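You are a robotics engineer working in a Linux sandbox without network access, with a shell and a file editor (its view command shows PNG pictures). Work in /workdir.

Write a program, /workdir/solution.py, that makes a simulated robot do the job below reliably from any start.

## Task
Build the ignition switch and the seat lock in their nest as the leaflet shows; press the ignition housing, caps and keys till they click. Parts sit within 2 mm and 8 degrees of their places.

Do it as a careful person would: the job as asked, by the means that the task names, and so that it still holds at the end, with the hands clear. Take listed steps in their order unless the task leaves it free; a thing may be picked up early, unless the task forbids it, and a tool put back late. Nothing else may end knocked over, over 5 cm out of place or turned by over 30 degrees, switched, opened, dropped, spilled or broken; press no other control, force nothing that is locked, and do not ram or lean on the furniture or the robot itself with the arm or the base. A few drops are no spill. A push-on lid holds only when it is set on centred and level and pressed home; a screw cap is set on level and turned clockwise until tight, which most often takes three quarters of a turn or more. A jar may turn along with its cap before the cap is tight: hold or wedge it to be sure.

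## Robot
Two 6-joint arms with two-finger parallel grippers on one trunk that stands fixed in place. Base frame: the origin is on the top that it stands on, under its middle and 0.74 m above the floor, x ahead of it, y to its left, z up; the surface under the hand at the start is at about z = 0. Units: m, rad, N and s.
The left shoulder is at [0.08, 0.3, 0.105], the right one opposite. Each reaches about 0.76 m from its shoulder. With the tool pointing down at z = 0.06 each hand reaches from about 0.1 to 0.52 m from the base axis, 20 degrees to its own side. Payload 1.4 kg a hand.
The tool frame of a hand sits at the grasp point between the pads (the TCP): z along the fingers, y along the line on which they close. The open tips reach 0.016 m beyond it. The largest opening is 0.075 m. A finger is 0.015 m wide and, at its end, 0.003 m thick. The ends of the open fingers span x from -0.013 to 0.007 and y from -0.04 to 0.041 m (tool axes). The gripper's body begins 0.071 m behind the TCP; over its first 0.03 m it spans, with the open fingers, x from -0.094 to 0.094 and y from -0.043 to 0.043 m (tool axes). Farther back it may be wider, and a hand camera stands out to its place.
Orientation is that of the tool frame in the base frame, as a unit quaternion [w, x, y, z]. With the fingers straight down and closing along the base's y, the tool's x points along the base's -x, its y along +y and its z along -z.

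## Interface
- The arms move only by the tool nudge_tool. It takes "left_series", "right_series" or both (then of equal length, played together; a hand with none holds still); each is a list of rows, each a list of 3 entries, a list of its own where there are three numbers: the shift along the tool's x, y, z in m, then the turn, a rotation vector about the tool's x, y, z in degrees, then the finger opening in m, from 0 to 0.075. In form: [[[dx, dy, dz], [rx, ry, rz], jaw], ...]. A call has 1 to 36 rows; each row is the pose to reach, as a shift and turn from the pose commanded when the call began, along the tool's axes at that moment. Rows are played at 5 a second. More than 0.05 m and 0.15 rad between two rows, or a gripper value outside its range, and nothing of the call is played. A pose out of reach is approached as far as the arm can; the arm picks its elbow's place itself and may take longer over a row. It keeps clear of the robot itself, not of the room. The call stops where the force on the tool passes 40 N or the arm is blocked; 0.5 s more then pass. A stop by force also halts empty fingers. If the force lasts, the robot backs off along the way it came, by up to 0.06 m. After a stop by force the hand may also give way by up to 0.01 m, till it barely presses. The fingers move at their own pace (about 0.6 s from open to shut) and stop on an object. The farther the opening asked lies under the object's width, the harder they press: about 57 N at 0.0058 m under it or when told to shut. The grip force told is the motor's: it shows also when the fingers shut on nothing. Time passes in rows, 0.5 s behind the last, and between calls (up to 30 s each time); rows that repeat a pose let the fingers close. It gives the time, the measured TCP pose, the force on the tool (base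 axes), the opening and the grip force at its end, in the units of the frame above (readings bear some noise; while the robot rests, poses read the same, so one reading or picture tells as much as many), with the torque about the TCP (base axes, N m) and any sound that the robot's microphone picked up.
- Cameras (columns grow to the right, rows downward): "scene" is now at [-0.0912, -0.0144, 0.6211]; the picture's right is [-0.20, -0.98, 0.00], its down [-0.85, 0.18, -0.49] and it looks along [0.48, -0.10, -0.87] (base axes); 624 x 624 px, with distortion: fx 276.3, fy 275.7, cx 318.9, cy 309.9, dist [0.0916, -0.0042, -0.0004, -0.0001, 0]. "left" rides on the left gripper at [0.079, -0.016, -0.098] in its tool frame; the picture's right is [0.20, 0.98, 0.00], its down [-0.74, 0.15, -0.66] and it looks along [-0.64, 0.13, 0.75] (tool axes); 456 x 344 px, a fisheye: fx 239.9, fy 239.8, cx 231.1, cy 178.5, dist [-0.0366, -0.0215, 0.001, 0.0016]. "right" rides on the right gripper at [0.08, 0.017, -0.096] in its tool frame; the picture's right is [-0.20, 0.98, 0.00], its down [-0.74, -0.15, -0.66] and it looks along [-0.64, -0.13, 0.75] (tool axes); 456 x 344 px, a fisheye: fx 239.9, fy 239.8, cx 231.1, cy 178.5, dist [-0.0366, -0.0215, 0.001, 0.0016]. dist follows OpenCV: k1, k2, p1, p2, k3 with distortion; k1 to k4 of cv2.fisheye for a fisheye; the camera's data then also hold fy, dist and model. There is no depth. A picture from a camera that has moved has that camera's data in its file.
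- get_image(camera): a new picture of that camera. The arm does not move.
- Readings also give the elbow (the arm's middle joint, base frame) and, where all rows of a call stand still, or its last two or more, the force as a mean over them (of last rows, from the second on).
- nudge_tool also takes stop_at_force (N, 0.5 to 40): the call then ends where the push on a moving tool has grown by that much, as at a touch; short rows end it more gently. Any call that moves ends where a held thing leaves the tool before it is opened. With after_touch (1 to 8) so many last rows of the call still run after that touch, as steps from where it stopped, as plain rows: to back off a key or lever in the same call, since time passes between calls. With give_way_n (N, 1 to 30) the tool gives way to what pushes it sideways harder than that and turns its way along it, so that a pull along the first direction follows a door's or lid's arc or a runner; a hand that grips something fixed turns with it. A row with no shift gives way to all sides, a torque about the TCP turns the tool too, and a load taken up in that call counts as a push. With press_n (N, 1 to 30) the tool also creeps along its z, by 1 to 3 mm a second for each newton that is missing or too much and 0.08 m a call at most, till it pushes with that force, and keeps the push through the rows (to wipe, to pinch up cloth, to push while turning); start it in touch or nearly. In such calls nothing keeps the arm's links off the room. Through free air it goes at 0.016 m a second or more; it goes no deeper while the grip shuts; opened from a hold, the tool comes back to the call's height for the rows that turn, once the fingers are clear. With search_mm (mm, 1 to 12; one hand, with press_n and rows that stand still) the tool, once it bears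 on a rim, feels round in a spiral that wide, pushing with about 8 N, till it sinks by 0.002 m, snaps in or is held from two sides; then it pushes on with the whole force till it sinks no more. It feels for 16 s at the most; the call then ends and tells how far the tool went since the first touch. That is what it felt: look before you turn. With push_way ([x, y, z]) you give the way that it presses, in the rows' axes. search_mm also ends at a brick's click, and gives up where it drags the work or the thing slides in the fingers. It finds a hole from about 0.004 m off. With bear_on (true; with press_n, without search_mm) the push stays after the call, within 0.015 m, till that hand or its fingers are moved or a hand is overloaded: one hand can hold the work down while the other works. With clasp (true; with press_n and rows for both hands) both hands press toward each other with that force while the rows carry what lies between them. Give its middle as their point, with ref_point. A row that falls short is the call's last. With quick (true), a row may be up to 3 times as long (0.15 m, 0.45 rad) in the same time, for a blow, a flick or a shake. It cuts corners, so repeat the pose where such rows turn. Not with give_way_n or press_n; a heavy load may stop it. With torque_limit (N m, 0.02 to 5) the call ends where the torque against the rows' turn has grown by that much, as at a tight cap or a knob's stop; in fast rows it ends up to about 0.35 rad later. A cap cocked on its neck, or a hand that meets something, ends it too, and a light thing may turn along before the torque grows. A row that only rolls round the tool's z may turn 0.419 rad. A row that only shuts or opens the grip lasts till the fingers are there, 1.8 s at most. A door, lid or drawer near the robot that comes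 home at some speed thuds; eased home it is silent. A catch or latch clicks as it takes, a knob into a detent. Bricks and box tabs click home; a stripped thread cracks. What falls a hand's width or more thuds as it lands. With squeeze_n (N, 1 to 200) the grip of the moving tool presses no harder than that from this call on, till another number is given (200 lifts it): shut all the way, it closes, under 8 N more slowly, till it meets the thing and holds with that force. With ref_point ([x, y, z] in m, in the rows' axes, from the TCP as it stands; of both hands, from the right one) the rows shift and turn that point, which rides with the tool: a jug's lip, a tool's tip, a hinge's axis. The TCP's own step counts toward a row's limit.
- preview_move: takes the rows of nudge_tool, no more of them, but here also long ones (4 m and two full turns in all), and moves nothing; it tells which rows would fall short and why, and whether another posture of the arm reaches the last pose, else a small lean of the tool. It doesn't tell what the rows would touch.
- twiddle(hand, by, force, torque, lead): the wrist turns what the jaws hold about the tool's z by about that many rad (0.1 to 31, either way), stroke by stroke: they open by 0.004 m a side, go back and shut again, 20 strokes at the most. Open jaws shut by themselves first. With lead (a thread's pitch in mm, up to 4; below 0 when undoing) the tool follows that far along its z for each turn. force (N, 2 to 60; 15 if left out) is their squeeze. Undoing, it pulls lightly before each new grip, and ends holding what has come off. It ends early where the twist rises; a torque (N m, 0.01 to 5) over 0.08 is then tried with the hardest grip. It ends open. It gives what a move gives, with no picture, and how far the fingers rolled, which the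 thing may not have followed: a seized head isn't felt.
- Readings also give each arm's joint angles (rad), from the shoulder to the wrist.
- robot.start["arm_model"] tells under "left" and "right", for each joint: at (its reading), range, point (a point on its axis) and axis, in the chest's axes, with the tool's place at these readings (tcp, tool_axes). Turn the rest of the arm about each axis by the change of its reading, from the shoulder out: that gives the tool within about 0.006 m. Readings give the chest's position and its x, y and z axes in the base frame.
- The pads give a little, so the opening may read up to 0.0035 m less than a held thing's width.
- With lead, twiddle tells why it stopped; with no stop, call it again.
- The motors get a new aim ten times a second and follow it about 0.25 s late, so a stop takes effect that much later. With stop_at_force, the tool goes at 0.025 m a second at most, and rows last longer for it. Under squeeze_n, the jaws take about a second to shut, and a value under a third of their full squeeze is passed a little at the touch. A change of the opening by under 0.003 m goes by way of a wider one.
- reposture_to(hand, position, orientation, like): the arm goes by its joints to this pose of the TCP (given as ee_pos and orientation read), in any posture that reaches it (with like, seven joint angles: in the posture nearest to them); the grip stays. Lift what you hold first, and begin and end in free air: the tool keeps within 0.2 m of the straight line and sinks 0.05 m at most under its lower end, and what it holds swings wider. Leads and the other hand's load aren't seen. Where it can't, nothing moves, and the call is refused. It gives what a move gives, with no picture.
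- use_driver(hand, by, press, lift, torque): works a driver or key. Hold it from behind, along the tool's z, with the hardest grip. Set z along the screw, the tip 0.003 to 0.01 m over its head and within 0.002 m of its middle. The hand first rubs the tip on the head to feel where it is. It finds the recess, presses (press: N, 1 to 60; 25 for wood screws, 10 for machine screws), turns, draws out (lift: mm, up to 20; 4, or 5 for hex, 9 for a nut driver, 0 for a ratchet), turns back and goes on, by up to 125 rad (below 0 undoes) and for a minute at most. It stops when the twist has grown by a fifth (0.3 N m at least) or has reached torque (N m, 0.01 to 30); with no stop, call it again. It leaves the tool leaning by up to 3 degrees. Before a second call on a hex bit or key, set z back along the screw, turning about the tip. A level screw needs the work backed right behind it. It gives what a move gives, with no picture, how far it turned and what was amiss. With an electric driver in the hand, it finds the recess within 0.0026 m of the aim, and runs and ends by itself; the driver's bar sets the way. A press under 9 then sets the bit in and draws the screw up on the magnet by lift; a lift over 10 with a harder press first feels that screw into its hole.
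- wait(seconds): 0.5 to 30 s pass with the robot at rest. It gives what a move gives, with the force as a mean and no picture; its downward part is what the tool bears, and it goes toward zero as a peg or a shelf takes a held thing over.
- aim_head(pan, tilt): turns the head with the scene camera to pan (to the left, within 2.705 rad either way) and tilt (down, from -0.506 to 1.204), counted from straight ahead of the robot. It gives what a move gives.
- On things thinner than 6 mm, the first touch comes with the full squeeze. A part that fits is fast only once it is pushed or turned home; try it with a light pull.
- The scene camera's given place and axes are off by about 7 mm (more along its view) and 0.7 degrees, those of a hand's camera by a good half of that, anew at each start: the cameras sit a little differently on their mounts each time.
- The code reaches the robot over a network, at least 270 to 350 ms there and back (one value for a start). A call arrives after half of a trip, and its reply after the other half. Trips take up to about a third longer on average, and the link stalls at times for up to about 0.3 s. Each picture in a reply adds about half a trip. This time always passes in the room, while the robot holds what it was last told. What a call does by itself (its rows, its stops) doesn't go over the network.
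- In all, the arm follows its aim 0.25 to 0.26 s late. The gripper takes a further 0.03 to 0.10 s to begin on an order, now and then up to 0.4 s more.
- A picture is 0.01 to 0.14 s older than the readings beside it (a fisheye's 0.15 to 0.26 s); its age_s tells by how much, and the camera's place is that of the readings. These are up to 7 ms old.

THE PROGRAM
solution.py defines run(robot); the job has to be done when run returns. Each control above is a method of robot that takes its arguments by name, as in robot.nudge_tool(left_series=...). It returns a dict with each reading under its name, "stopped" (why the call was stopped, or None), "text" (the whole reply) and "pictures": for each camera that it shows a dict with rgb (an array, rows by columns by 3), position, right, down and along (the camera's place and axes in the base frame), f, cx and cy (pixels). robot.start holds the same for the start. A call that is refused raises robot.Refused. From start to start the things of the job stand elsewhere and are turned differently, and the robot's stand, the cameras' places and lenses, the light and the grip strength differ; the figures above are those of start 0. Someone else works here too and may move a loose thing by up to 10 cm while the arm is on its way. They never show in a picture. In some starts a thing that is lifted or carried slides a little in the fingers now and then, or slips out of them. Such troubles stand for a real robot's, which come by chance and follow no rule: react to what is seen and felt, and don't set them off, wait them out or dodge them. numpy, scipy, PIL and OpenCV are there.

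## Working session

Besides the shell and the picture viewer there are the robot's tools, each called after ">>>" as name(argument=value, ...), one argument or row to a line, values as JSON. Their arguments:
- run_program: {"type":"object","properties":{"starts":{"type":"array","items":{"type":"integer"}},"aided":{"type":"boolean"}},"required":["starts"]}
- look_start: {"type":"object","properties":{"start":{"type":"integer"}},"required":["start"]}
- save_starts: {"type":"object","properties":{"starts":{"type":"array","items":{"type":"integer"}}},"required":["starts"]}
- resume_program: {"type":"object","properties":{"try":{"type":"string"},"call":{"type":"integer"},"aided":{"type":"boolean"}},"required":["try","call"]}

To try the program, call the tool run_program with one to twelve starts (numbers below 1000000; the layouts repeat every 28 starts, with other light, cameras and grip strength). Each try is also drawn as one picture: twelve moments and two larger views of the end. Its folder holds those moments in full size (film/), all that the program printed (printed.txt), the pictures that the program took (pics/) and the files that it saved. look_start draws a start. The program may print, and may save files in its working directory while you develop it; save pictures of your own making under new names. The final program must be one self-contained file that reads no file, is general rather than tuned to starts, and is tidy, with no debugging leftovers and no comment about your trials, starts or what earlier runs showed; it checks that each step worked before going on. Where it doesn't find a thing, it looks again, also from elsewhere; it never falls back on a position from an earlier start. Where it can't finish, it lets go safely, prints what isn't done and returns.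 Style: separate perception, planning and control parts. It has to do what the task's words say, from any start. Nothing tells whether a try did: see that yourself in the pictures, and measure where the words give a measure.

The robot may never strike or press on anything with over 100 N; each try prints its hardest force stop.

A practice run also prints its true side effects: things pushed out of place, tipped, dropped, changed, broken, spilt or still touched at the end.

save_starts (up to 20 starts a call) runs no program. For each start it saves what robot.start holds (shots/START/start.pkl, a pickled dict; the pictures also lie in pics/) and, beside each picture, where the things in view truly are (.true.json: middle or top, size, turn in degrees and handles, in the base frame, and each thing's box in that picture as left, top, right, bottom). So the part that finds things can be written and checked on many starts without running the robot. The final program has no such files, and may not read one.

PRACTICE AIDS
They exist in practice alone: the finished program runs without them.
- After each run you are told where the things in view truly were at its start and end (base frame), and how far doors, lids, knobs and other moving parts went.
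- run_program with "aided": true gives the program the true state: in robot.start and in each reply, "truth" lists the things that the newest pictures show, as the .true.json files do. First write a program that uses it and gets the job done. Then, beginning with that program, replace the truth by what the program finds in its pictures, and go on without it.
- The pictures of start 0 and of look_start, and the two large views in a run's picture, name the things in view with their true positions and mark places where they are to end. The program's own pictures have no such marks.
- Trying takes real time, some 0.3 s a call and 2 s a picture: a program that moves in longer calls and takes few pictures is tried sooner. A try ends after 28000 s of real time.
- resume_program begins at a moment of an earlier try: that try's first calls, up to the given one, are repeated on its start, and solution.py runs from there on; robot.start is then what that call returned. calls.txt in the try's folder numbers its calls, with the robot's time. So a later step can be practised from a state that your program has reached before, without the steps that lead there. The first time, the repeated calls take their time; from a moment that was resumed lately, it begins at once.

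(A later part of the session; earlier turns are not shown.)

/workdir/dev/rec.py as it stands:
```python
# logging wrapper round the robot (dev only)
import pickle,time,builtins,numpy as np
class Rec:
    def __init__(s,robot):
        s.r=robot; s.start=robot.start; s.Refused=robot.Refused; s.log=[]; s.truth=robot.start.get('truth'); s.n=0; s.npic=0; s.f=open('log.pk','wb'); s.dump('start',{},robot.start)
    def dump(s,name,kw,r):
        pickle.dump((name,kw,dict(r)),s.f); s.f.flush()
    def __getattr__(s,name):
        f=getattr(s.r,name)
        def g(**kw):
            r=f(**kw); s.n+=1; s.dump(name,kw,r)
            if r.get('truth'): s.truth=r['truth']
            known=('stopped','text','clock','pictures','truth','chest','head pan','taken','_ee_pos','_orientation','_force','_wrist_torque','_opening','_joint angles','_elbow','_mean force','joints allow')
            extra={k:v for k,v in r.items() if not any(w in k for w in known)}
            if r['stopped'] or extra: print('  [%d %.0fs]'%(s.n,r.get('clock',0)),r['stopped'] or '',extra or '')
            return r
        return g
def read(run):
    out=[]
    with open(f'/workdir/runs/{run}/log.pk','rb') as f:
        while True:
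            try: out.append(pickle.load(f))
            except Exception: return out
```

```bash
cd /workdir/runs; for s in 4 24; do echo "#### $s"; grep -v "nest like\|fingers\|settle\|STATE" 011_start$s/dbg.txt | sed 's/array//; s/  */ /g; s/sd \[.*//' | cut -c1-230; done
```

```text
#### 4
== contact block left 0.4409499815286128
 MOVED
 locate contact block score 0.95 like 0.97 [-1.7 -0.78 -3.52 -0.05 0.18 -0.1 ]
 at grasp [ 0.44 1.1 2.18 -0.06 0.08 -0.42]
 grip 0.0379 52.9
 in hand like 0.90 [-0.62 0.71 -0.95 0.15 -0.09 0.13] 
 in hand like 0.92 [-0.47 -0.09 0.83 0.29 0.33 0.19] 
 over [-0.08 -1.77 9.21 -0.4 -0.05 -0.04]
 [39 99s] stopped in row 2 (left hand): the force on the tool passed its limit at 40 N (the readings are from after the stop); the commanded pose is now the measured one {'the left tool went since the first touch': [0.0017, -0.000
 press {'press_n': 12, 'search_mm': 4} [ 0.89 -1.07 1.53 -0.21 0.41 -0.05] F [ 0.2 -0.6 1.3] t 98.9
 TRUTH contact block (([-0.5, 0. , 3.2, 0. , 0. , 0. ]), 1)
 [41 103s] {'stops so far': '1, the hardest at 40 N'}
 press {'press_n': 25} [ 0.74 -1.56 -0.65 -1.82 -0.68 -0.05] F [ 1. -0.4 21.7] t 103.3
 TRUTH contact block (([-0.5, 0. , 3.2, 0. , 0. , 0. ]), 2)
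 [43 105s] {'stops so far': '1, the hardest at 40 N'}
 relax [ 0.55 -1.88 1.91 -1.98 -0.78 -0.1 ] [-0.4 0.1 2.8] 105.0
 [44 106s] {'stops so far': '1, the hardest at 40 N'}
 open [ 3.61 -2.7 2.48 -2.17 -1.53 -0.17] [ 0.3 -1.3 1.4]
 [45 108s] {'stops so far': '1, the hardest at 40 N'}
 TRUTH contact block (([ 0.5 , 0.08, -0.8 , 0. , 0. , 1. ]), 0)
== ignition housing left 0.18068231002920726
 [47 114s] {'stops so far': '1, the hardest at 40 N'}
 locate ignition housing score 0.55 like 0.78 [ 0.22 0.82 -0.5 0.11 -0.31 -0.04]
 [49 116s] {'stops so far': '1, the hardest at 40 N'}
 [50 118s] {'stops so far': '1, the hardest at 40 N'}
 [51 120s] {'stops so far': '1, the hardest at 40 N'}
 at grasp [-0.08 -0.44 1.02 0.12 -0.09 -0.28]
 [52 121s] {'stops so far': '1, the hardest at 40 N'}
 grip 0.0262 53.3
 [53 123s] {'stops so far': '1, the hardest at 40 N'}
 in hand like 0.78 [-0.86 0.37 -0.14 -0.88 -1.72 0.28] 
 [55 128s] {'stops so far': '1, the hardest at 40 N'}
 in hand like 0.70 [-0.18 0.17 0.17 0.42 0.84 -0.24] 
 [57 131s] {'stops so far': '1, the hardest at 40 N'}
 [58 133s] {'stops so far': '1, the hardest at 40 N'}
 [59 135s] {'stops so far': '1, the hardest at 40 N'}
 [60 137s] {'stops so far': '1, the hardest at 40 N'}
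 over [-0.82 1.2 11.85 0.25 0.18 -0.24]
 [61 140s] stopped in row 2 (left hand): it sank and bears again, or is held from two sides; the commanded pose is now the measured one {'the left tool went since the first touch': [0.0003, 0.0, -0.0005], 'heard': 'snap', 'stops s
 press {'press_n': 12, 'search_mm': 4} [ 0.21 0.07 -0.43 -0.58 -0.39 -0.24] F [ 0.8 -0.5 1.3] t 139.7
 TRUTH ignition housing (([-0. , 0. , -0.8, 0. , 0. , 0. ]), 1)
 [63 144s] {'stops so far': '1, the hardest at 40 N'}
 press {'press_n': 25} [-1.31 -1.35 -3.16 -2.78 -1.42 -0.19] F [ 1.8 -0.3 21.8] t 144.1
 TRUTH ignition housing (([-0. , 1. , -1.8, 0. , 0. , 0. ]), 3)
 [65 146s] {'stops so far': '1, the hardest at 40 N'}
 relax [-0.45 -1.08 -0.4 -3.05 -1.43 -0.09] [ 2.3 -2.7 3.7] 145.8
 [66 153s] {'stops so far': '1, the hardest at 40 N'}
 open [-0.49 -1.5 0.25 -3.32 -1.28 -0. ] [-0.2 0.3 0. ]
 [67 155s] {'stops so far': '1, the hardest at 40 N'}
 TRUTH ignition housing (([-0. , 0. , -0.8, 0. , 0. , 0. ]), 0)
== seat housing left 0.4230416524166633
 [69 158s] {'stops so far': '1, the hardest at 40 N'}
 locate seat housing score 0.62 like 0.77 [-1.28 1.44 1.03 0.15 0.51 0.49]
 [71 161s] {'stops so far': '1, the hardest at 40 N'}
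 [72 163s] {'stops so far': '1, the hardest at 40 N'}
 [73 164s] {'stops so far': '1, the hardest at 40 N'}
 at grasp [ 1.08 -0.27 -0.95 -0.03 -0.13 -0.16]
 [74 166s] {'stops so far': '1, the hardest at 40 N'}
 grip 0.021 53.1
 [75 167s] {'stops so far': '1, the hardest at 40 N'}
 in hand like 0.73 [-0.84 0.38 -0.11 -0.06 -0.91 1.09] 
 [77 172s] {'stops so far': '1, the hardest at 40 N'}
 in hand like 0.74 [-0.44 0.06 -0.09 -0.47 -0.16 0.01] 
 [79 176s] {'stops so far': '1, the hardest at 40 N'}
 [80 178s] {'stops so far': '1, the hardest at 40 N'}
 [81 180s] {'stops so far': '1, the hardest at 40 N'}
 [82 181s] {'stops so far': '1, the hardest at 40 N'}
 over [ 1.14 0.79 7.79 -0.01 -0.2 -0.08]
 [83 199s] {'the left tool went since the first touch': [0.0001, 0.0004, 0.0002], 'stops so far': '1, the hardest at 40 N'}
 press {'press_n': 12, 'search_mm': 4} [-1.02 -1.1 -1.48 -2.13 0.88 -0.97] F [-0.8 3.1 9.3] t 199.2
 TRUTH seat housing (([-0. , 0. , -1.8, 0. , 0. , 0. ]), 3)
 [85 204s] {'stops so far': '1, the hardest at 40 N'}
 press {'press_n': 25} [-1.97 -2.06 -3.46 -3.63 1.01 -0.61] F [-2.6 4.9 22.9] t 203.7
 TRUTH seat housing (([-0. , 0. , -1.8, 0. , 0. , 0. ]), 4)
 [87 205s] {'stops so far': '1, the hardest at 40 N'}
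 relax [-1.76 -2.27 0.24 -4.03 1.13 -0.53] [1.3 0.5 2.4] 205.3
 [88 207s] {'stops so far': '1, the hardest at 40 N'}
 open [-1.69 -2.33 0.35 -4.1 1.2 -0.49] [-0.1 2.3 0.3]
 [89 209s] {'stops so far': '1, the hardest at 40 N'}
 TRUTH seat housing (([-0. , 0. , -0.8, 0. , 0. , 0. ]), 0)
== barrel left 0.003640949394716398
 [91 215s] {'stops so far': '1, the hardest at 40 N'}
 locate barrel score 0.90 like 0.92 [ 0.31 1.39 -0.25 0.21 0.7 -1.83]
 [93 218s] {'stops so far': '1, the hardest at 40 N'}
 [94 219s] {'stops so far': '1, the hardest at 40 N'}
 [95 221s] {'stops so far': '1, the hardest at 40 N'}
 at grasp [-0.2 0.89 0.39 -0.18 -0.11 -0.45]
 [96 222s] {'stops so far': '1, the hardest at 40 N'}
 grip 0.0132 53.5
 [97 224s] {'stops so far': '1, the hardest at 40 N'}
 in hand like 0.84 [-0.93 -0.49 -0.08 1.5 -1.26 4.78] 
 [99 228s] {'stops so far': '1, the hardest at 40 N'}
 in hand like 0.83 [-0.84 0.07 0.64 0.27 -0.6 -0.07] 
 [101 231s] {'stops so far': '1, the hardest at 40 N'}
 [102 233s] {'stops so far': '1, the hardest at 40 N'}
 [103 235s] {'stops so far': '1, the hardest at 40 N'}
 [104 237s] {'stops so far': '1, the hardest at 40 N'}
 over [-0.09 0.04 31.67 0.05 -0.05 0.01]
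 [105 256s] {'the left tool went since the first touch': [0.0, 0.0005, -0.0001], 'stops so far': '1, the hardest at 40 N'}
 press {'press_n': 12, 'search_mm': 4} [-0.54 2.93 2.95 2.44 0.88 -0.82] F [-0.1 -0.4 9.8] t 256.4
 TRUTH barrel (([ 0., -0., 5., 0., 0., 6.]), 2)
 [107 258s] {'stops so far': '1, the hardest at 40 N'}
 relax [-0.55 2.99 4.4 2.61 0.85 -0.76] [ 0.1 -0.5 1.6] 258.1
 [108 260s] {'stops so far': '1, the hardest at 40 N'}
 open [-0.72 2.88 4.54 2.62 0.86 -0.73] [-0.4 -0.8 0.1]
 [109 261s] {'stops so far': '1, the hardest at 40 N'}
 TRUTH barrel (([ 0., -0., 2., 0., 0., -7.]), 0)
== barrel left 0.6038345832202627
 [111 266s] {'stops so far': '1, the hardest at 40 N'}
 locate barrel score 0.52 like 0.50 [-1.96 2.04 0.32 0.26 -0.14 -0.5 ]
 [113 268s] {'stops so far': '1, the hardest at 40 N'}
 [114 270s] {'stops so far': '1, the hardest at 40 N'}
 [115 271s] {'stops so far': '1, the hardest at 40 N'}
 at grasp [ 0.09 -0.01 1.14 0.02 0.08 0.07]
 [116 273s] {'stops so far': '1, the hardest at 40 N'}
 grip 0.0136 52.7
 [117 275s] {'stops so far': '1, the hardest at 40 N'}
 in hand like 0.87 [-1.59 0.98 0.93 -0.35 -0.46 8.43] 
 [119 280s] {'stops so far': '1, the hardest at 40 N'}
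 in hand like 0.87 [ 0.13 -0.05 -0.36 0.05 -0.19 5.05] 
 [121 283s] {'stops so far': '1, the hardest at 40 N'}
 [122 285s] {'stops so far': '1, the hardest at 40 N'}
 [123 287s] {'stops so far': '1, the hardest at 40 N'}
 [124 288s] {'stops so far': '1, the hardest at 40 N'}
 over [-0.26 0.89 29.6 0.24 0.27 0.06]
 [125 308s] {'the left tool went since the first touch': [-0.0002, 0.0001, 0.0001], 'stops so far': '1, the hardest at 40 N'}
 press {'press_n': 12, 'search_mm': 4} [-0.07 -0.29 3.42 -2.24 0.33 -1.26] F [-0.9 2.1 9.8] t 308.3
 TRUTH barrel (([-0., 0., 6., 0., 0., 13.]), 2)
 [127 310s] {'stops so far': '1, the hardest at 40 N'}
 relax [-0.41 -0.43 5.23 -2.49 0.51 -1.3 ] [1. 0. 2.3] 309.9
 [128 311s] {'stops so far': '1, the hardest at 40 N'}
 open [ 0.39 -1.53 5.63 -2.68 0.36 -1.3 ] [ 0.9 -1.5 0.6]
 [129 313s] {'stops so far': '1, the hardest at 40 N'}
 TRUTH barrel (([-0., 0., 2., 0., 0., 2.]), 0)
== black cap right 0.0024290591641528744
 [131 320s] {'stops so far': '1, the hardest at 40 N'}
 [132 324s] {'stops so far': '1, the hardest at 40 N'}
 locate black cap score 0.72 like 0.75 [ 0.12 1.48 -1.38 -0.63 0.03 0. ]
 [134 327s] {'stops so far': '1, the hardest at 40 N'}
 [135 328s] {'stops so far': '1, the hardest at 40 N'}
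 [136 330s] {'stops so far': '1, the hardest at 40 N'}
 at grasp [-0.1 -0.77 0.78 0.25 0.21 -0.11]
 [137 331s] {'stops so far': '1, the hardest at 40 N'}
 grip 0.0267 53.1
 [138 333s] {'stops so far': '1, the hardest at 40 N'}
 in hand like 0.89 [ 0.11 -0.2 -1.15 0.37 -0.32 0. ] 
 [140 337s] {'stops so far': '1, the hardest at 40 N'}
 in hand like 0.90 [ 0.18 0.01 -0.19 0.31 0.49 0. ] 
 [142 340s] {'stops so far': '1, the hardest at 40 N'}
 [143 342s] {'stops so far': '1, the hardest at 40 N'}
 [144 344s] {'stops so far': '1, the hardest at 40 N'}
 [145 346s] {'stops so far': '1, the hardest at 40 N'}
 over [ 0.28 0.27 16.19 0.13 0.03 -0.14]
 [146 352s] stopped in row 2 (right hand): it sank and bears again, or is held from two sides; the commanded pose is now the measured one {'the right tool went since the first touch': [-0.0002, -0.0004, -0.0008], 'heard': 'snap', 
 press {'press_n': 12, 'search_mm': 4} [ 0.42 -0.02 0.3 0.31 0.56 -0.05] F [ 0. -0.6 1.1] t 351.5
 TRUTH black cap (([ 1. , -0. , 0.7, 0. , 0. , 0. ]), 1)
 [148 356s] {'heard': 'pop', 'stops so far': '1, the hardest at 40 N'}
 press {'press_n': 25} [ 0.32 -0.18 -2.76 1.96 2.48 0.02] F [ 0.5 0.4 23.8] t 355.9
 TRUTH black cap (([ 2. , -1. , -0.3, 0. , 0. , 0. ]), 3)
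 [150 358s] {'stops so far': '1, the hardest at 40 N'}
 relax [-0.01 0.2 0.14 2.14 2.71 -0. ] [-0.5 0. 3.2] 357.6
 [151 359s] {'stops so far': '1, the hardest at 40 N'}
 open [-0.04 0.12 0.2 2.2 2.76 0.02] [0.3 0.2 0.7]
 [152 361s] {'stops so far': '1, the hardest at 40 N'}
 TRUTH black cap (([-0. , -0. , 0.7, 0. , 0. , 0. ]), 0)
== silver cap right 0.0011570104255778618
 [154 369s] {'stops so far': '1, the hardest at 40 N'}
 locate silver cap score 0.54 like 0.63 [ 0.6 1.37 2.2 -0.79 -0.38 0. ]
 [156 372s] {'stops so far': '1, the hardest at 40 N'}
 [157 374s] {'stops so far': '1, the hardest at 40 N'}
 [158 375s] {'stops so far': '1, the hardest at 40 N'}
 at grasp [ 0.83 0.11 -0.13 -0.1 0.2 0.16]
 [159 377s] {'stops so far': '1, the hardest at 40 N'}
 grip 0.0228 53.0
 [160 378s] {'stops so far': '1, the hardest at 40 N'}
 in hand like 0.66 [ 0.38 0.35 -1.14 0.35 -0.23 0. ] 
 [162 382s] {'stops so far': '1, the hardest at 40 N'}
 in hand like 0.63 [-1.2 -0.06 1.18 -0.43 -1.13 -0.01] 
 [164 386s] {'stops so far': '1, the hardest at 40 N'}
 [165 387s] {'stops so far': '1, the hardest at 40 N'}
 [166 389s] {'stops so far': '1, the hardest at 40 N'}
 [167 391s] {'stops so far': '1, the hardest at 40 N'}
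 over [ 0.87 0.54 15.31 0.05 0.02 -0.24]
 [168 394s] stopped in row 2 (right hand): it sank and bears again, or is held from two sides; the commanded pose is now the measured one {'the right tool went since the first touch': [0.0002, -0.0004, -0.004], 'heard': 'snap', 's
 press {'press_n': 12, 'search_mm': 4} [-0.27 0.7 2.56 -0.06 0.15 -0.11] F [ 0.4 -0.5 2.6] t 394.3
 TRUTH silver cap (([1., 0., 0., 0., 0., 0.]), 1)
 [170 399s] {'stops so far': '1, the hardest at 40 N'}
 press {'press_n': 25} [ 0.15 0.73 -1.03 -1.21 -0.95 -0.15] F [ 0.9 1.2 23. ] t 398.7
 TRUTH silver cap (([0., 0., 0., 0., 0., 0.]), 0)
 [172 400s] {'stops so far': '1, the hardest at 40 N'}
 relax [ 0.17 0.12 1.78 -1.44 -1.08 -0.09] [0. 0.7 2.9] 400.4
 [173 402s] {'stops so far': '1, the hardest at 40 N'}
 open [ 0.55 -0.01 1.66 -1.5 -1.12 -0.14] [0.1 0.6 0.5]
 [174 404s] {'stops so far': '1, the hardest at 40 N'}
 TRUTH silver cap (([0., 0., 1., 0., 0., 0.]), 0)
== key right 0.11785030141861247
 [176 407s] {'stops so far': '1, the hardest at 40 N'}
 [178 410s] {'stops so far': '1, the hardest at 40 N'}
 [179 412s] {'stops so far': '1, the hardest at 40 N'}
 [180 413s] {'stops so far': '1, the hardest at 40 N'}
 at grasp [-1.72 -0.33 -0.98 -0.08 -0.27 0.19]
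 [181 415s] {'stops so far': '1, the hardest at 40 N'}
 grip 0.0054 53.1
 [182 416s] {'stops so far': '1, the hardest at 40 N'}
 in hand like 0.56 [ 4.27 -0.01 2.53 0.49 1.76 1.33] 
 [184 420s] {'stops so far': '1, the hardest at 40 N'}
 in hand like 0.52 [-0.97 -0.13 0.06 0.15 -1.05 2.39] 
 [186 423s] {'stops so far': '1, the hardest at 40 N'}
 over [-0.22 -0.3 30.65 -0.39 -0.03 0.06]
 [187 428s] stopped in row 2 (right hand): it sank and bears again, or is held from two sides; the commanded pose is now the measured one {'the right tool went since the first touch': [-0.0004, -0.0002, -0.0024], 'heard': 'snap', 
 press {'press_n': 12, 'search_mm': 4} [-3.77 -0.17 -2.76 0.6 -0.04 0.04] F [-0.6 0.5 0.5] t 428.4
 TRUTH key (([ 1., -1., 1., 0., 0., 4.]), 2)
 [189 433s] {'stops so far': '1, the hardest at 40 N'}
 press {'press_n': 25} [-4.71 2.57 -5.7 3.3 -1.51 0.09] F [ 1. -1.7 23.7] t 432.8
 TRUTH key (([-0., -1., 1., 0., 0., 3.]), 5)
 [191 434s] {'stops so far': '1, the hardest at 40 N'}
 relax [-4.54 2.53 -2.59 3.65 -1.45 -0.1 ] [2.8 0. 5.2] 434.5
 [192 436s] {'stops so far': '1, the hardest at 40 N'}
 open [-4.4 2.79 -2.21 3.73 -1.52 -0.09] [ 0.6 -0.2 0.1]
 [193 438s] {'stops so far': '1, the hardest at 40 N'}
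 TRUTH key (([-0., 0., 1., 0., 0., 3.]), 1)
== key right 0.0779557117820004
 [195 442s] {'stops so far': '1, the hardest at 40 N'}
 [197 445s] {'stops so far': '1, the hardest at 40 N'}
 [198 446s] {'stops so far': '1, the hardest at 40 N'}
 [199 448s] {'stops so far': '1, the hardest at 40 N'}
 at grasp [ 0.72 0.31 0.29 -0.06 0.08 0.45]
 [200 450s] {'stops so far': '1, the hardest at 40 N'}
 grip 0.0056 53.1
 [201 451s] {'stops so far': '1, the hardest at 40 N'}
 in hand like 0.65 [ 4.14 0.56 0.45 -0.2 5.36 0.3 ] 
 [203 455s] {'stops so far': '1, the hardest at 40 N'}
 in hand like 0.47 [-0.97 -0.05 -0.44 0.02 -0.28 -0.09] 
 [205 458s] {'stops so far': '1, the hardest at 40 N'}
 [206 460s] {'stops so far': '1, the hardest at 40 N'}
 [207 462s] {'stops so far': '1, the hardest at 40 N'}
 [208 464s] {'stops so far': '1, the hardest at 40 N'}
 over [-0.38 -1.25 34.78 -0.19 -0.23 0.03]
 [209 470s] stopped in row 2 (right hand): it sank and bears again, or is held from two sides; the commanded pose is now the measured one {'the right tool went since the first touch': [-0.0014, 0.0006, -0.0256], 'heard': 'snap', '
 press {'press_n': 12, 'search_mm': 4} [-2.05 0.37 0.21 0.54 -0.01 0.19] F [0.1 0.2 0.2] t 469.6
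 TRUTH key (([-1., -1., 1., 0., 0., 0.]), 5)
 [211 474s] {'stops so far': '1, the hardest at 40 N'}
 press {'press_n': 25} [-1.99 1.84 -2.5 2.08 -1.34 0.42] F [-0.6 -1.5 24.3] t 474.0
 TRUTH key (([-1., -1., 1., 0., 0., 0.]), 7)
 [213 476s] {'stops so far': '1, the hardest at 40 N'}
 relax [-2.28 2.25 0.33 2.3 -1.37 0.47] [-0.6 -1. 2.3] 475.6
 [214 477s] {'stops so far': '1, the hardest at 40 N'}
 open [-1.46 2.27 0.08 2.39 -1.47 0.37] [0.3 0.7 0.9]
 [215 479s] {'stops so far': '1, the hardest at 40 N'}
 TRUTH key (([-1., 0., 1., 0., 0., 0.]), 4)
#### 24
== contact block left 0.07133965868587581
 locate contact block score 0.90 like 0.95 [ 0.29 -1.79 -1.84 0.7 0.01 -0.29]
 at grasp [ 1.38 0.01 0.42 0.16 0.07 -0.12]
 grip 0.0376 51.8
 in hand like 0.92 [-0.35 0.82 0.66 -0.25 0.66 -0.77] 
 in hand like 0.94 [ 0.1 0.07 -0.16 -0.47 0.39 0.21] 
 over [ 0.32 -0.05 8.29 -0.3 0.06 -0.18]
 [34 92s] {'the left tool went since the first touch': [0.0002, 0.0001, 0.0002]}
 press {'press_n': 12, 'search_mm': 4} [ 2.07 -0.4 -1.29 -1.31 0.1 -0.06] F [-2.6 0.8 7.4] t 91.6
 TRUTH contact block (([0.5, 0. , 0.2, 0. , 0. , 0. ]), 3)
 press {'press_n': 25} [ 1.98 -1.03 -2.62 -2.01 -0.15 -0.08] F [-3.7 -1.6 23.8] t 96.0
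 TRUTH contact block (([0.5, 0. , 0.2, 0. , 0. , 0. ]), 3)
 relax [ 1.44 -0.85 -0.51 -2.06 -0.16 -0.03] [ 0.2 -0.4 2. ] 97.6
 open [ 0.19 -0.79 -0.02 -2.11 0.15 0. ] [-1.3 -0.5 1.4]
 TRUTH contact block (([ 0.5 , 0.08, -0.8 , 0. , 0. , 1. ]), 0)
== ignition housing left 0.14580401878001745
 locate ignition housing score 0.61 like 0.78 [ 1.28 0.17 0.27 0.49 -0.01 -0.05]
 at grasp [ 0.95 -0.14 -0.49 0.05 -0.12 0.15]
 grip 0.027 52.6
 in hand like 0.73 [-0.32 1.1 0.55 -0.82 0.03 -1.03] 
 in hand like 0.82 [ 0.29 -0.7 -0.33 0.53 0.34 0.89] 
 over [ 0.04 0.17 11.85 -0.14 0.03 -0.05]
 [55 132s] stopped in row 2 (left hand): it sank and bears again, or is held from two sides; the commanded pose is now the measured one {'the left tool went since the first touch': [0.0001, 0.0001, -0.0005], 'heard': 'snap'}
 press {'press_n': 12, 'search_mm': 4} [-0.75 -0.3 -1.34 0.31 0.27 0.06] F [-0.2 -0.5 1.1] t 131.6
 TRUTH ignition housing (([-0. , -1. , -0.8, 0. , 0. , 0. ]), 1)
 press {'press_n': 25} [-1. 0.43 -3.65 1.96 1.27 0.11] F [ 0. -1. 22.7] t 136.0
 TRUTH ignition housing (([-0. , -1. , -1.8, 0. , 0. , 0. ]), 2)
 relax [-0.73 0.02 -1.4 2. 1.38 0.07] [-1.3 -0.1 2.8] 137.6
 open [-0.93 0.33 -1.43 2.08 1.42 0.07] [-0.5 -1. -0.6]
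 TRUTH ignition housing (([-0. , -0. , -0.8, 0. , 0. , -1. ]), 0)
== seat housing right 0.03388695452468343
 locate seat housing score 0.59 like 0.71 [-1.4 -0.06 2.33 0.37 0.01 0.03]
 at grasp [-0.29 -0.72 -0.19 0.15 0.06 0.08]
 grip 0.0209 52.1
 in hand like 0.65 [-0.64 -0.25 1.78 0.12 -0.2 -0.15] 
 in hand like 0.77 [ 0.23 -0.06 -0.51 0.24 -0.23 0.85] 
 over [-0.84 -0.59 6.41 -0.34 0.12 0.13]
 [78 192s] {'the right tool went since the first touch': [0.0, 0.0004, 0.0]}
 press {'press_n': 12, 'search_mm': 4} [ 0.41 -0.57 -0.26 -1.06 -0.06 -0.3 ] F [1. 0.7 8.8] t 191.9
 TRUTH seat housing (([ 0. , -0.05, -0.8 , 0. , 0. , 1. ]), 1)
 press {'press_n': 25} [ 0.26 -0.24 -1.53 -0.42 -0.5 -0.22] F [-0.2 0.2 24.8] t 196.4
 TRUTH seat housing (([ 0. , -0.05, -0.8 , 0. , 0. , 1. ]), 0)
 relax [ 0.21 -0.94 -0.04 -0.52 -0.62 -0.12] [ 0.5 -0.3 2.5] 198.0
 open [ 0.23 -0.58 -0.08 -0.5 -0.68 -0.05] [ 0.5 -0.3 -0.1]
 TRUTH seat housing (([ 0. , -0.05, -0.8 , 0. , 0. , 1. ]), 0)
== barrel left 0.018628107465063524
 locate barrel score 0.91 like 0.92 [-0.52 0.29 -0.59 -0.1 0.91 0.14]
 at grasp [ 0.58 1.2 0.29 -0.09 0.02 0.17]
 grip 0.0132 52.0
 in hand like 0.84 [-0.72 -0.4 0.11 1.39 -0.94 2.77] 
 in hand like 0.81 [-0.33 0.12 0.35 0.19 0.06 -1.46] 
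 over [-0.3 0.47 32.36 0.16 -0.04 0.28]
 [101 251s] {'the left tool went since the first touch': [0.0002, 0.0003, -0.0002]}
 press {'press_n': 12, 'search_mm': 4} [-0.85 2.03 2.87 1.78 -0.2 -0.17] F [-0.4 1.2 10.3] t 250.9
 TRUTH barrel (([-0., -0., 5., 0., 0., 1.]), 2)
 relax [ 0.05 2.27 4.14 1.92 -0.39 -0.18] [ 1.3 -1.3 2.3] 252.6
 open [-0.26 2.23 4.16 1.93 -0.36 -0.15] [0.9 0.3 0.2]
 TRUTH barrel (([-0., 1., 2., 0., 0., 1.]), 0)
== barrel left 0.36964545161628626
 locate barrel score 0.87 like 0.90 [ 0.34 -1.15 0.18 -0.61 0.48 1.53]
 at grasp [ 0.56 -0.18 0.19 0.05 0.12 0.35]
 grip 0.0134 52.2
 in hand like 0.85 [-0.64 -0.26 0.87 1.31 -0.27 1.88] 
 in hand like 0.87 [ 0.09 0.3 0.65 -0.48 1.2 -2.08] 
 over [ 0.16 -0.12 33.89 0.17 0.06 0.06]
 [121 304s] {'the left tool went since the first touch': [0.0001, 0.0002, 0.0]}
 press {'press_n': 12, 'search_mm': 4} [ 0.99 2.21 2.11 2.59 0.17 -0.09] F [ 2.2 -0.2 11.3] t 304.4
 TRUTH barrel (([-0., -0., 4., 0., 0., -1.]), 3)
 relax [ 0.83 1.7 3.37 2.67 -0.01 -0. ] [-0.4 0.3 2.4] 306.0
 open [ 0.71 1.78 3.56 2.74 -0.07 0.05] [ 0.5 -0.8 1.2]
 TRUTH barrel (([-0., -0., 2., 0., 0., 0.]), 0)
== black cap left 7.210267640641273e-05
 locate black cap score 0.67 like 0.74 [ 0.34 0.23 -0.62 -0.85 0.09 0. ]
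 at grasp [ 0.85 0.01 0.37 -0.24 -0.03 -0.02]
 grip 0.027 52.9
 in hand like 0.90 [-1.03 0.45 -0.89 -0.49 -0.83 -0. ] 
 in hand like 0.91 [ 0.42 -0.04 -0.44 -0.11 0.63 -0. ] 
 over [ 0.14 0.07 15.21 0.12 -0.09 0.13]
 [140 344s] stopped in row 2 (left hand): it sank and bears again, or is held from two sides; the commanded pose is now the measured one {'the left tool went since the first touch': [0.0001, 0.0004, -0.0008], 'heard': 'snap'}
 press {'press_n': 12, 'search_mm': 4} [ 0.65 0.32 0.03 0.79 -0.25 0.1 ] F [0.1 0.4 0.8] t 344.1
 TRUTH black cap (([-0.5 , -0.87, 0.7 , 0. , 0. , 0. ]), 1)
 [142 348s] {'heard': 'pop'}
 press {'press_n': 25} [ 1.09 0.64 -2.56 3.55 -0.31 0.15] F [ 1.1 -1. 23.2] t 348.5
 TRUTH black cap (([-0.5 , -0.87, 0.7 , 0. , 0. , 0. ]), 2)
 relax [ 0.87 0.45 -0.54 3.66 -0.29 0.05] [0.2 0.5 2.9] 350.2
 open [ 0.75 0.53 -0.18 3.73 -0.21 0.16] [-0.2 0.2 0. ]
 TRUTH black cap (([-0. , 0. , 0.7, 0. , 0. , 0. ]), 0)
== silver cap right 0.0003952786562620462
 locate silver cap score 0.62 like 0.76 [ 0.06 -1.67 2.84 -0.15 -0.73 -0. ]
 at grasp [ 0.58 -0.3 -0.07 0.18 0.22 0.09]
 grip 0.0231 51.7
 in hand like 0.63 [-0.46 -0.28 0.42 0.87 -1.26 0.01] 
 in hand like 0.65 [-0.53 0.1 0.66 -0.4 -0.34 -0.01] 
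 over [-0.07 0.03 13.35 0.11 -0.21 0.33]
 [162 388s] stopped in row 2 (right hand): it sank and bears again, or is held from two sides; the commanded pose is now the measured one {'the right tool went since the first touch': [0.0006, 0.0, -0.0007], 'heard': 'snap'}
 press {'press_n': 12, 'search_mm': 4} [-0.08 0.07 1.39 0.21 -0.52 0.44] F [0. 0.4 2.4] t 388.2
 TRUTH silver cap (([0., 0., 1., 0., 0., 0.]), 1)
 press {'press_n': 25} [-0.5 0.25 -0.7 0.89 -1.55 0.41] F [ 1.6 1.6 24.9] t 392.6
 TRUTH silver cap (([0., 0., 0., 0., 0., 0.]), 1)
 relax [-0.54 0.07 0.83 0.91 -1.61 0.46] [ 0.5 -0.6 2.5] 394.3
 open [-0.24 0.21 0.81 0.95 -1.69 0.46] [ 0.3 -0.9 0.6]
 TRUTH silver cap (([0., 0., 1., 0., 0., 0.]), 0)
== key right 0.14863987144464794
 at grasp [ 0.61 0.66 0.93 -0. 0.27 -0.22]
 grip 0.0056 52.0
 in hand like 0.78 [ 2.81 0.74 -0.09 -0.36 6.31 -3.93] 
 in hand like 0.85 [-0.25 -0.41 0.34 0.39 0.07 -0.02] 
 over [-0.44 -0.2 31.21 0.02 0.18 0.19]
 [181 422s] stopped in row 2 (right hand): it sank and bears again, or is held from two sides; the commanded pose is now the measured one {'the right tool went since the first touch': [-0.0004, -0.0004, -0.0015], 'heard': 'snap'}
 press {'press_n': 12, 'search_mm': 4} [-1.51 0.81 0.79 1.2 -0.26 0.31] F [-0.8 -0.1 0.5] t 421.8
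 TRUTH key (([-2., 0., 1., 0., 0., -3.]), 7)
 press {'press_n': 25} [-2.53 3.18 -0.47 3.75 -1.46 0.49] F [-0.6 -3.5 23.9] t 426.2
 TRUTH key (([-3., 0., 0., 0., 0., -3.]), 9)
 relax [-2.66 2.75 1.22 4.02 -1.35 0.38] [0.2 0.1 3.7] 427.8
 open [-2.67 2.86 1.24 4. -1.4 0.43] [ 0.8 -0.6 0.5]
 TRUTH key (([-1., 1., 1., 0., 0., -3.]), 5)
== key right 0.10090570704417855
 at grasp [ 0.72 -0.95 -0.16 0.04 0.31 0.03]
 grip 0.0055 51.7
 in hand like 0.75 [ 2.46 0.6 1.43 -1.08 5.44 -1.27] 
 in hand like 0.83 [-2.16 -0.51 0.4 0.35 -2.51 0.27] 
 over [-0.45 0.01 30.19 -0.02 0.32 0.05]
 [202 460s] stopped in row 2 (right hand): it sank and bears again, or is held from two sides; the commanded pose is now the measured one {'the right tool went since the first touch': [-0.0001, -0.0001, -0.002], 'heard': 'snap'}
 press {'press_n': 12, 'search_mm': 4} [ 0.35 0.53 -0.82 0.35 -0.11 0.11] F [0.8 0.5 0.5] t 459.8
 TRUTH key (([-2., 0., 1., 0., 0., -1.]), 3)
 press {'press_n': 25} [-0.09 2.3 -2.22 1.99 -1.07 0.15] F [ 0.5 -2.4 24.5] t 464.3
 TRUTH key (([-2., 0., 1., 0., 0., -1.]), 4)
 relax [-0.32 2.04 -0.78 2.13 -1.04 0.11] [ 0.5 -0.1 2.2] 466.0
 open [ 0.08 2.11 -0.85 2.16 -1.1 0.08] [0.7 1.1 0.1]
 TRUTH key (([-1., 0., 1., 0., 0., -1.]), 2)
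```

```bash
cd /workdir; sed -i "s/'joints allow')/'joints allow','stops so far')/" dev/rec.py; cd runs; for s in 15 7; do echo "#### $s"; grep -v "nest like\|fingers\|settle\|STATE\|s\] *{'stops so\|relax\| open\|press_n': 25" 011_start$s/dbg.txt | sed "s/array//; s/  */ /g; s/sd \[.*//; s/the commanded pose is now the measured one//; s/'stops so far.*//; s/{'press_n': 12, 'search_mm': 4}//" | cut -c1-250 | head -75; done
```

```text
#### 15
== contact block left 0.5096388946498508
 locate contact block score 0.97 like 0.95 [-1.68 1.13 0.18 0.1 1.34 -0.63]
 at grasp [-0.99 1.06 2.38 -0.22 -0.24 -0.41]
 grip 0.0377 55.5
 in hand like 0.89 [-0.54 0.32 0.42 0.54 0.28 -0.11] 
 in hand like 0.92 [-0.39 0.15 0.54 -0.32 0.14 0.91] 
 over [ 0.25 0. 6.86 -0.17 0.25 0.05]
 [36 96s] {'the left tool went since the first touch': [0.0002, 0.0002, 0.0002]}
 press  [ 1.13 -0.85 -0.78 -1.95 -0.12 0.35] F [-2. 0.8 7.4] t 96.2
 TRUTH contact block (([0.5 , 0.08, 1.2 , 0. , 0. , 1. ]), 3)
 TRUTH contact block (([0.5 , 0.08, 1.2 , 0. , 0. , 1. ]), 2)
 TRUTH contact block (([ 0.5, 0. , -0.8, 0. , 0. , 0. ]), 0)
== ignition housing left 0.18573920106144862
 locate ignition housing score 0.56 like 0.82 [ 1.3 0.45 1.55 0.17 -0.8 -0.33]
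 at grasp [ 1.23 -0.22 -0.56 0.24 0.24 -0.26]
 grip 0.0263 54.6
 in hand like 0.84 [ 1.1 0.29 -0.32 -0.63 -0.96 0.07] 
 [52 122s] stopped in row 8 (left hand): the held thing left the tool;  
 in hand like 0.20 [-0.73 -0.25 -0.66 0.63 -0.34 -1.57] 
 over [ 0.54 0.13 12.45 -0.19 -0.1 -0.03]
 [58 149s] {'the left tool went since the first touch': [0.0, 0.0003, -0.0001]}
 press  [-0.61 0.06 -4.78 -2. 0.57 -0.5 ] F [-0.3 0.7 8.9] t 149.1
 TRUTH ignition housing (([149. , 174. , -20.8, 0. , 0. , -46. ]), 0)
 TRUTH ignition housing (([149. , 174. , -20.8, 0. , 0. , -46. ]), 0)
 TRUTH ignition housing (([149. , 174. , -20.8, 0. , 0. , -46. ]), 0)
== seat housing right 0.09885416196256519
 [66 165s] stopped in row 3 (left hand): the force on the tool passed its limit at 41 N (the readings are from after the stop);  {
 locate seat housing score 0.59 like 0.75 [-0.94 -0.44 1.12 0.55 -0.3 0.13]
 at grasp [-0.51 0.07 0.87 -0.1 -0.1 0.16]
 grip 0.0208 54.7
 in hand like 0.72 [-1.6 -0.53 1.2 0.2 -1.04 0.42] 
 [74 189s] {'right hand out of reach, approached as far as the arm can': 'row 4 (row 4: the arm would meet the other arm; short by 0.007 m and 0.052 rad)', 
 in hand like 0.73 [ 0.3 0.11 -0.23 -0.16 0.35 -0.3 ] 
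 [76 192s] {'right hand out of reach, approached as far as the arm can': 'row 1 (row 1: the arm would meet the other arm; short by 0.022 m and 0.122 rad)', 
 [77 193s] {'right hand out of reach, approached as far as the arm can': 'row 1 (row 1: the arm would meet the other arm; short by 0.013 m and 0.07 rad)', 
 [78 195s] {'right hand out of reach, approached as far as the arm can': 'row 1 (row 1: the arm would meet the other arm; short by 0.013 m and 0.07 rad)', 
 [79 198s] {'right hand out of reach, approached as far as the arm can': 'row 1 (row 1: the arm would meet the other arm; short by 0.014 m and 0.07 rad)', 
 over [-88.79 -73.03 93.19 0.71 -0.38 -46.19]
 press  [-87.25 -72.45 16.64 0.76 -0.4 -46.21] F [-0.3 -0.7 0.1] t 211.3
 TRUTH seat housing (([-88.08, -72.84, 16.2 , 0. , 0. , -46. ]), 0)
 TRUTH seat housing (([-88.08, -72.84, -6.8 , 0. , 0. , -46. ]), 0)
 TRUTH seat housing (([-88.08, -72.84, -6.8 , 0. , 0. , -46. ]), 0)
== barrel left 0.004340794247828771
 locate barrel score 0.87 like 0.92 [-1.61 -1.33 0.83 -0.76 -0.33 0.95]
 at grasp [ 0.53 1.21 -0.59 0.22 -0.04 -0.46]
 grip 0.0134 55.0
 in hand like 0.89 [-1.78 -0.66 2.49 1.55 -0.53 0.23] 
 in hand like 0.85 [-0.23 0.01 0.06 0.06 -0.31 -2.42] 
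 over [ 0.07 0.2 31.16 0.08 0.08 0.19]
 [102 270s] {'the left tool went since the first touch': [0.0003, 0.0003, 0.0], 
 press  [ 0.39 -1.89 -1.78 -0.58 0.33 -0.33] F [ 0.2 -0.3 10.3] t 270.1
 TRUTH barrel (([ 0., 1., 2., 0., 0., -4.]), 1)
 TRUTH barrel (([ 0., 1., 2., 0., 0., -4.]), 0)
== barrel left 0.02459507167215076
 locate barrel score 0.87 like 0.88 [ 1.21 -0.08 -0.54 0.88 0.39 2.85]
 at grasp [ 0.44 0.33 0.43 0.09 0.37 -0.34]
 grip 0.0131 54.7
 in hand like 0.87 [-1.43 0.26 2.85 -0.02 -1.38 -0.51] 
 in hand like 0.86 [ 0.04 -0.06 -0.25 0.02 -0.37 2.53] 
 over [-0.39 -0.22 30.74 0.21 -0.11 0.09]
 [120 315s] {'the left tool went since the first touch': [0.0005, 0.0002, -0.0001], 
 press  [-0.98 0.82 -3.17 1.55 0.41 -0.24] F [ 0.7 -1.7 11.5] t 315.0
 TRUTH barrel (([-0., -2., -1., 0., 0., -1.]), 0)
 TRUTH barrel (([-0., -2., -1., 0., 0., -1.]), 0)
== black cap left 0.003114194015255105
 locate black cap score 0.75 like 0.78 [ 0.17 0.57 -2.05 -0.49 0.55 0. ]
 at grasp [ 0. 0.68 -0.28 -0.04 0.05 -0.58]
 grip 0.0268 54.7
 in hand like 0.04 [0.72 0.43 0.76 0.14 1.12 0. ] 
 [134 336s] stopped in row 1 (left hand): the held thing left the tool;  {
 in hand like 0.15 [ 1.32 0.07 0.83 0.01 -0.43 -0. ] 
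 over [ 0.17 0.03 15.43 0.07 -0.07 0.04]
 [140 362s] {'the left tool went since the first touch': [0.0001, 0.0002, 0.0], 
 press  [ 1.21 -1.57 7.28 -0.23 -0.71 -0.2 ] F [-0.1 -0.4 10.4] t 362.4
 TRUTH black cap (([ 0.75, -87.8 , -42.3 , 0. , 0. , -14. ]), 0)
#### 7
== contact block left 0.40978090313432286
 MOVED
 locate contact block score 0.95 like 0.95 [-1.51 -0.47 -1.26 0.07 1.35 -0.41]
 at grasp [-0.02 0.12 0.76 -0.08 -0.19 -0.06]
 grip 0.0376 56.3
 in hand like 0.91 [-0.78 0.11 -0.51 1.13 -0.19 0.35] 
 in hand like 0.92 [-0.35 0.05 0.56 -0.28 0.18 0.48] 
 over [-0.52 -0.08 5.67 0.03 -0.17 0. ]
 [38 105s] {'the left tool went since the first touch': [0.0023, -0.001, -0.004]}
 press  [ 1.58 -0.64 -1.77 -0.26 1.53 0.1 ] F [-5.2 2.2 6.9] t 105.4
 TRUTH contact block (([0.5 , 0.08, 1.2 , 0. , 0. , 1. ]), 1)
 TRUTH contact block (([0.5 , 0.08, 0.2 , 0. , 0. , 1. ]), 1)
 TRUTH contact block (([-0.5, 0. , -0.8, 0. , 0. , 0. ]), 0)
== ignition housing right 0.0040297641067252865
 locate ignition housing score 0.59 like 0.77 [-1.08 0.85 -0.08 0.1 0.89 0.56]
 at grasp [0.66 0.03 0.53 0.06 0.07 0.14]
 grip 0.0272 56.7
 in hand like 0.62 [ 0.5 1.34 -5.06 -1.25 -5.03 -3.06] 
 in hand like 0.72 [-0.29 -0.04 -0.69 0.64 -2. -4.86] 
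 over [-1.33 -0.93 14.9 -0.13 0.36 -0.23]
 [61 166s] {'the right tool went since the first touch': [-0.0001, 0.0009, -0.0001]}
 press  [-2.45 -3.08 13.46 0.28 -0.62 0.61] F [-1. 1.4 8.5] t 165.6
 TRUTH ignition housing (([-3. , -3. , 7.2, 0. , 0. , -2. ]), 7)
 [63 169s] stopped in row 12 (right hand): the force on the tool passed its limit at 40 N (the readings are from after the stop);  {'heard': 'snap', 
 TRUTH ignition housing (([ 0. , -0. , -0.8, 0. , 0. , 0. ]), 0)
 TRUTH ignition housing (([ 0. , -0. , -0.8, 0. , 0. , 0. ]), 0)
== seat housing right 0.31900527221978925
 locate seat housing score 0.64 like 0.80 [-4.12 0.77 2.22 -0.45 0.53 0.84]
 at grasp [ 0.42 0.53 0.58 -0.05 0.09 -0.1 ]
 grip 0.0206 57.4
 in hand like 0.63 [-1.84 0.03 0.02 0.55 -0.3 0.54] 
 in hand like 0.76 [-0.08 -0. -0. -0.23 0.03 -1.81] 
 over [-0.22 0.15 7.18 0.02 -0.21 -0.03]
 [81 217s] {'the right tool went since the first touch': [0.0001, 0.0003, -0.0002], 
 press  [-0.25 1.19 -1.27 -0.07 0.15 0.19] F [ 0.6 -2.3 9.7] t 217.0
 TRUTH seat housing (([ 0. , 0.1, -0.8, 0. , 0. , -2. ]), 0)
 TRUTH seat housing (([ 0. , 0.1, -0.8, 0. , 0. , -2. ]), 0)
 TRUTH seat housing (([ 0. , 0.1, -0.8, 0. , 0. , -2. ]), 0)
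== barrel left 0.0012957001635536054
 locate barrel score 0.85 like 0.91 [ 1.01 -0.34 -0.13 -0.54 -0.66 1.08]
 at grasp [ 0.86 -1.17 0.63 0.06 0.19 -0.16]
 grip 0.0134 57.2
 in hand like 0.81 [-1.25 0.15 2.71 -0.15 -0.91 13.99] 
 in hand like 0.79 [-0.9 0.06 0.19 -0.18 -1.41 0.59] 
 over [ 0.88 0.11 33.44 -0.11 -0.3 -0.14]
 [104 277s] {'the left tool went since the first touch': [0.0002, 0.0002, -0.0002], 
 press  [ 1.8 -2.58 0.03 -1.59 -0.77 0.16] F [-0.4 0.9 10.6] t 276.6
 TRUTH barrel (([-0., 0., 3., 0., 0., 11.]), 1)
 TRUTH barrel (([-0., 0., 2., 0., 0., 3.]), 0)
== barrel right 0.1827597349957134
 locate barrel score 0.83 like 0.91 [-2.71 2.28 -0.37 0.46 0.34 -0.51]
 at grasp [ 0.42 0.01 0.59 -0.11 -0.12 -0.21]
 grip 0.0133 57.0
 in hand like 0.89 [-1.26 1.01 1.27 -2.27 -0.44 5.68] 
 in hand like 0.89 [-0.65 0.51 0.3 -0.35 -0.22 3.53] 
 over [ 0.73 -0.36 31.95 0.2 0.13 -0.01]
 [125 323s] stopped in row 2 (right hand): it sank and bears again, or is held from two sides;  {'the right tool went since the first touch': [-0.0003, 0.0033, -0.02], 
 press  [-0.18 0.96 2.38 -0.54 1.47 -0.03] F [ 0.7 -1. 0.7] t 323.3
 TRUTH barrel (([-0., 0., 5., 0., 0., 10.]), 2)
 TRUTH barrel (([-0., 0., 2., 0., 0., -8.]), 0)
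== black cap left 0.020632290057328667
 [132 339s] {'left hand out of reach, approached as far as the arm can': "row 8 (row 8: the arm would meet the robot's body; short by 0.02 m and 0.0 rad)", 
 locate black cap score 0.70 like 0.78 [-0.25 -0.45 -1.63 -0.51 0.03 -0. ]
 [134 340s] {'left hand out of reach, approached as far as the arm can': "row 1 (row 1: the arm would meet the robot's body; short by 0.025 m and 0.017 rad)", 
 [135 342s] {'left hand out of reach, approached as far as the arm can': "row 1 (row 1: the arm would meet the robot's body; short by 0.027 m and 0.017 rad)", 
 [136 343s] {'left hand out of reach, approached as far as the arm can': "row 1 (row 1: the arm would meet the robot's body; short by 0.016 m and 0.017 rad)", 
 at grasp [ 1.38 -2.24 -64.7 0.5 0.41 0.3 ]
 grip 0.0 44.0
 in hand like 0.01 [-1.22 0.2 -1.14 0.01 0.68 -0.01] 
```

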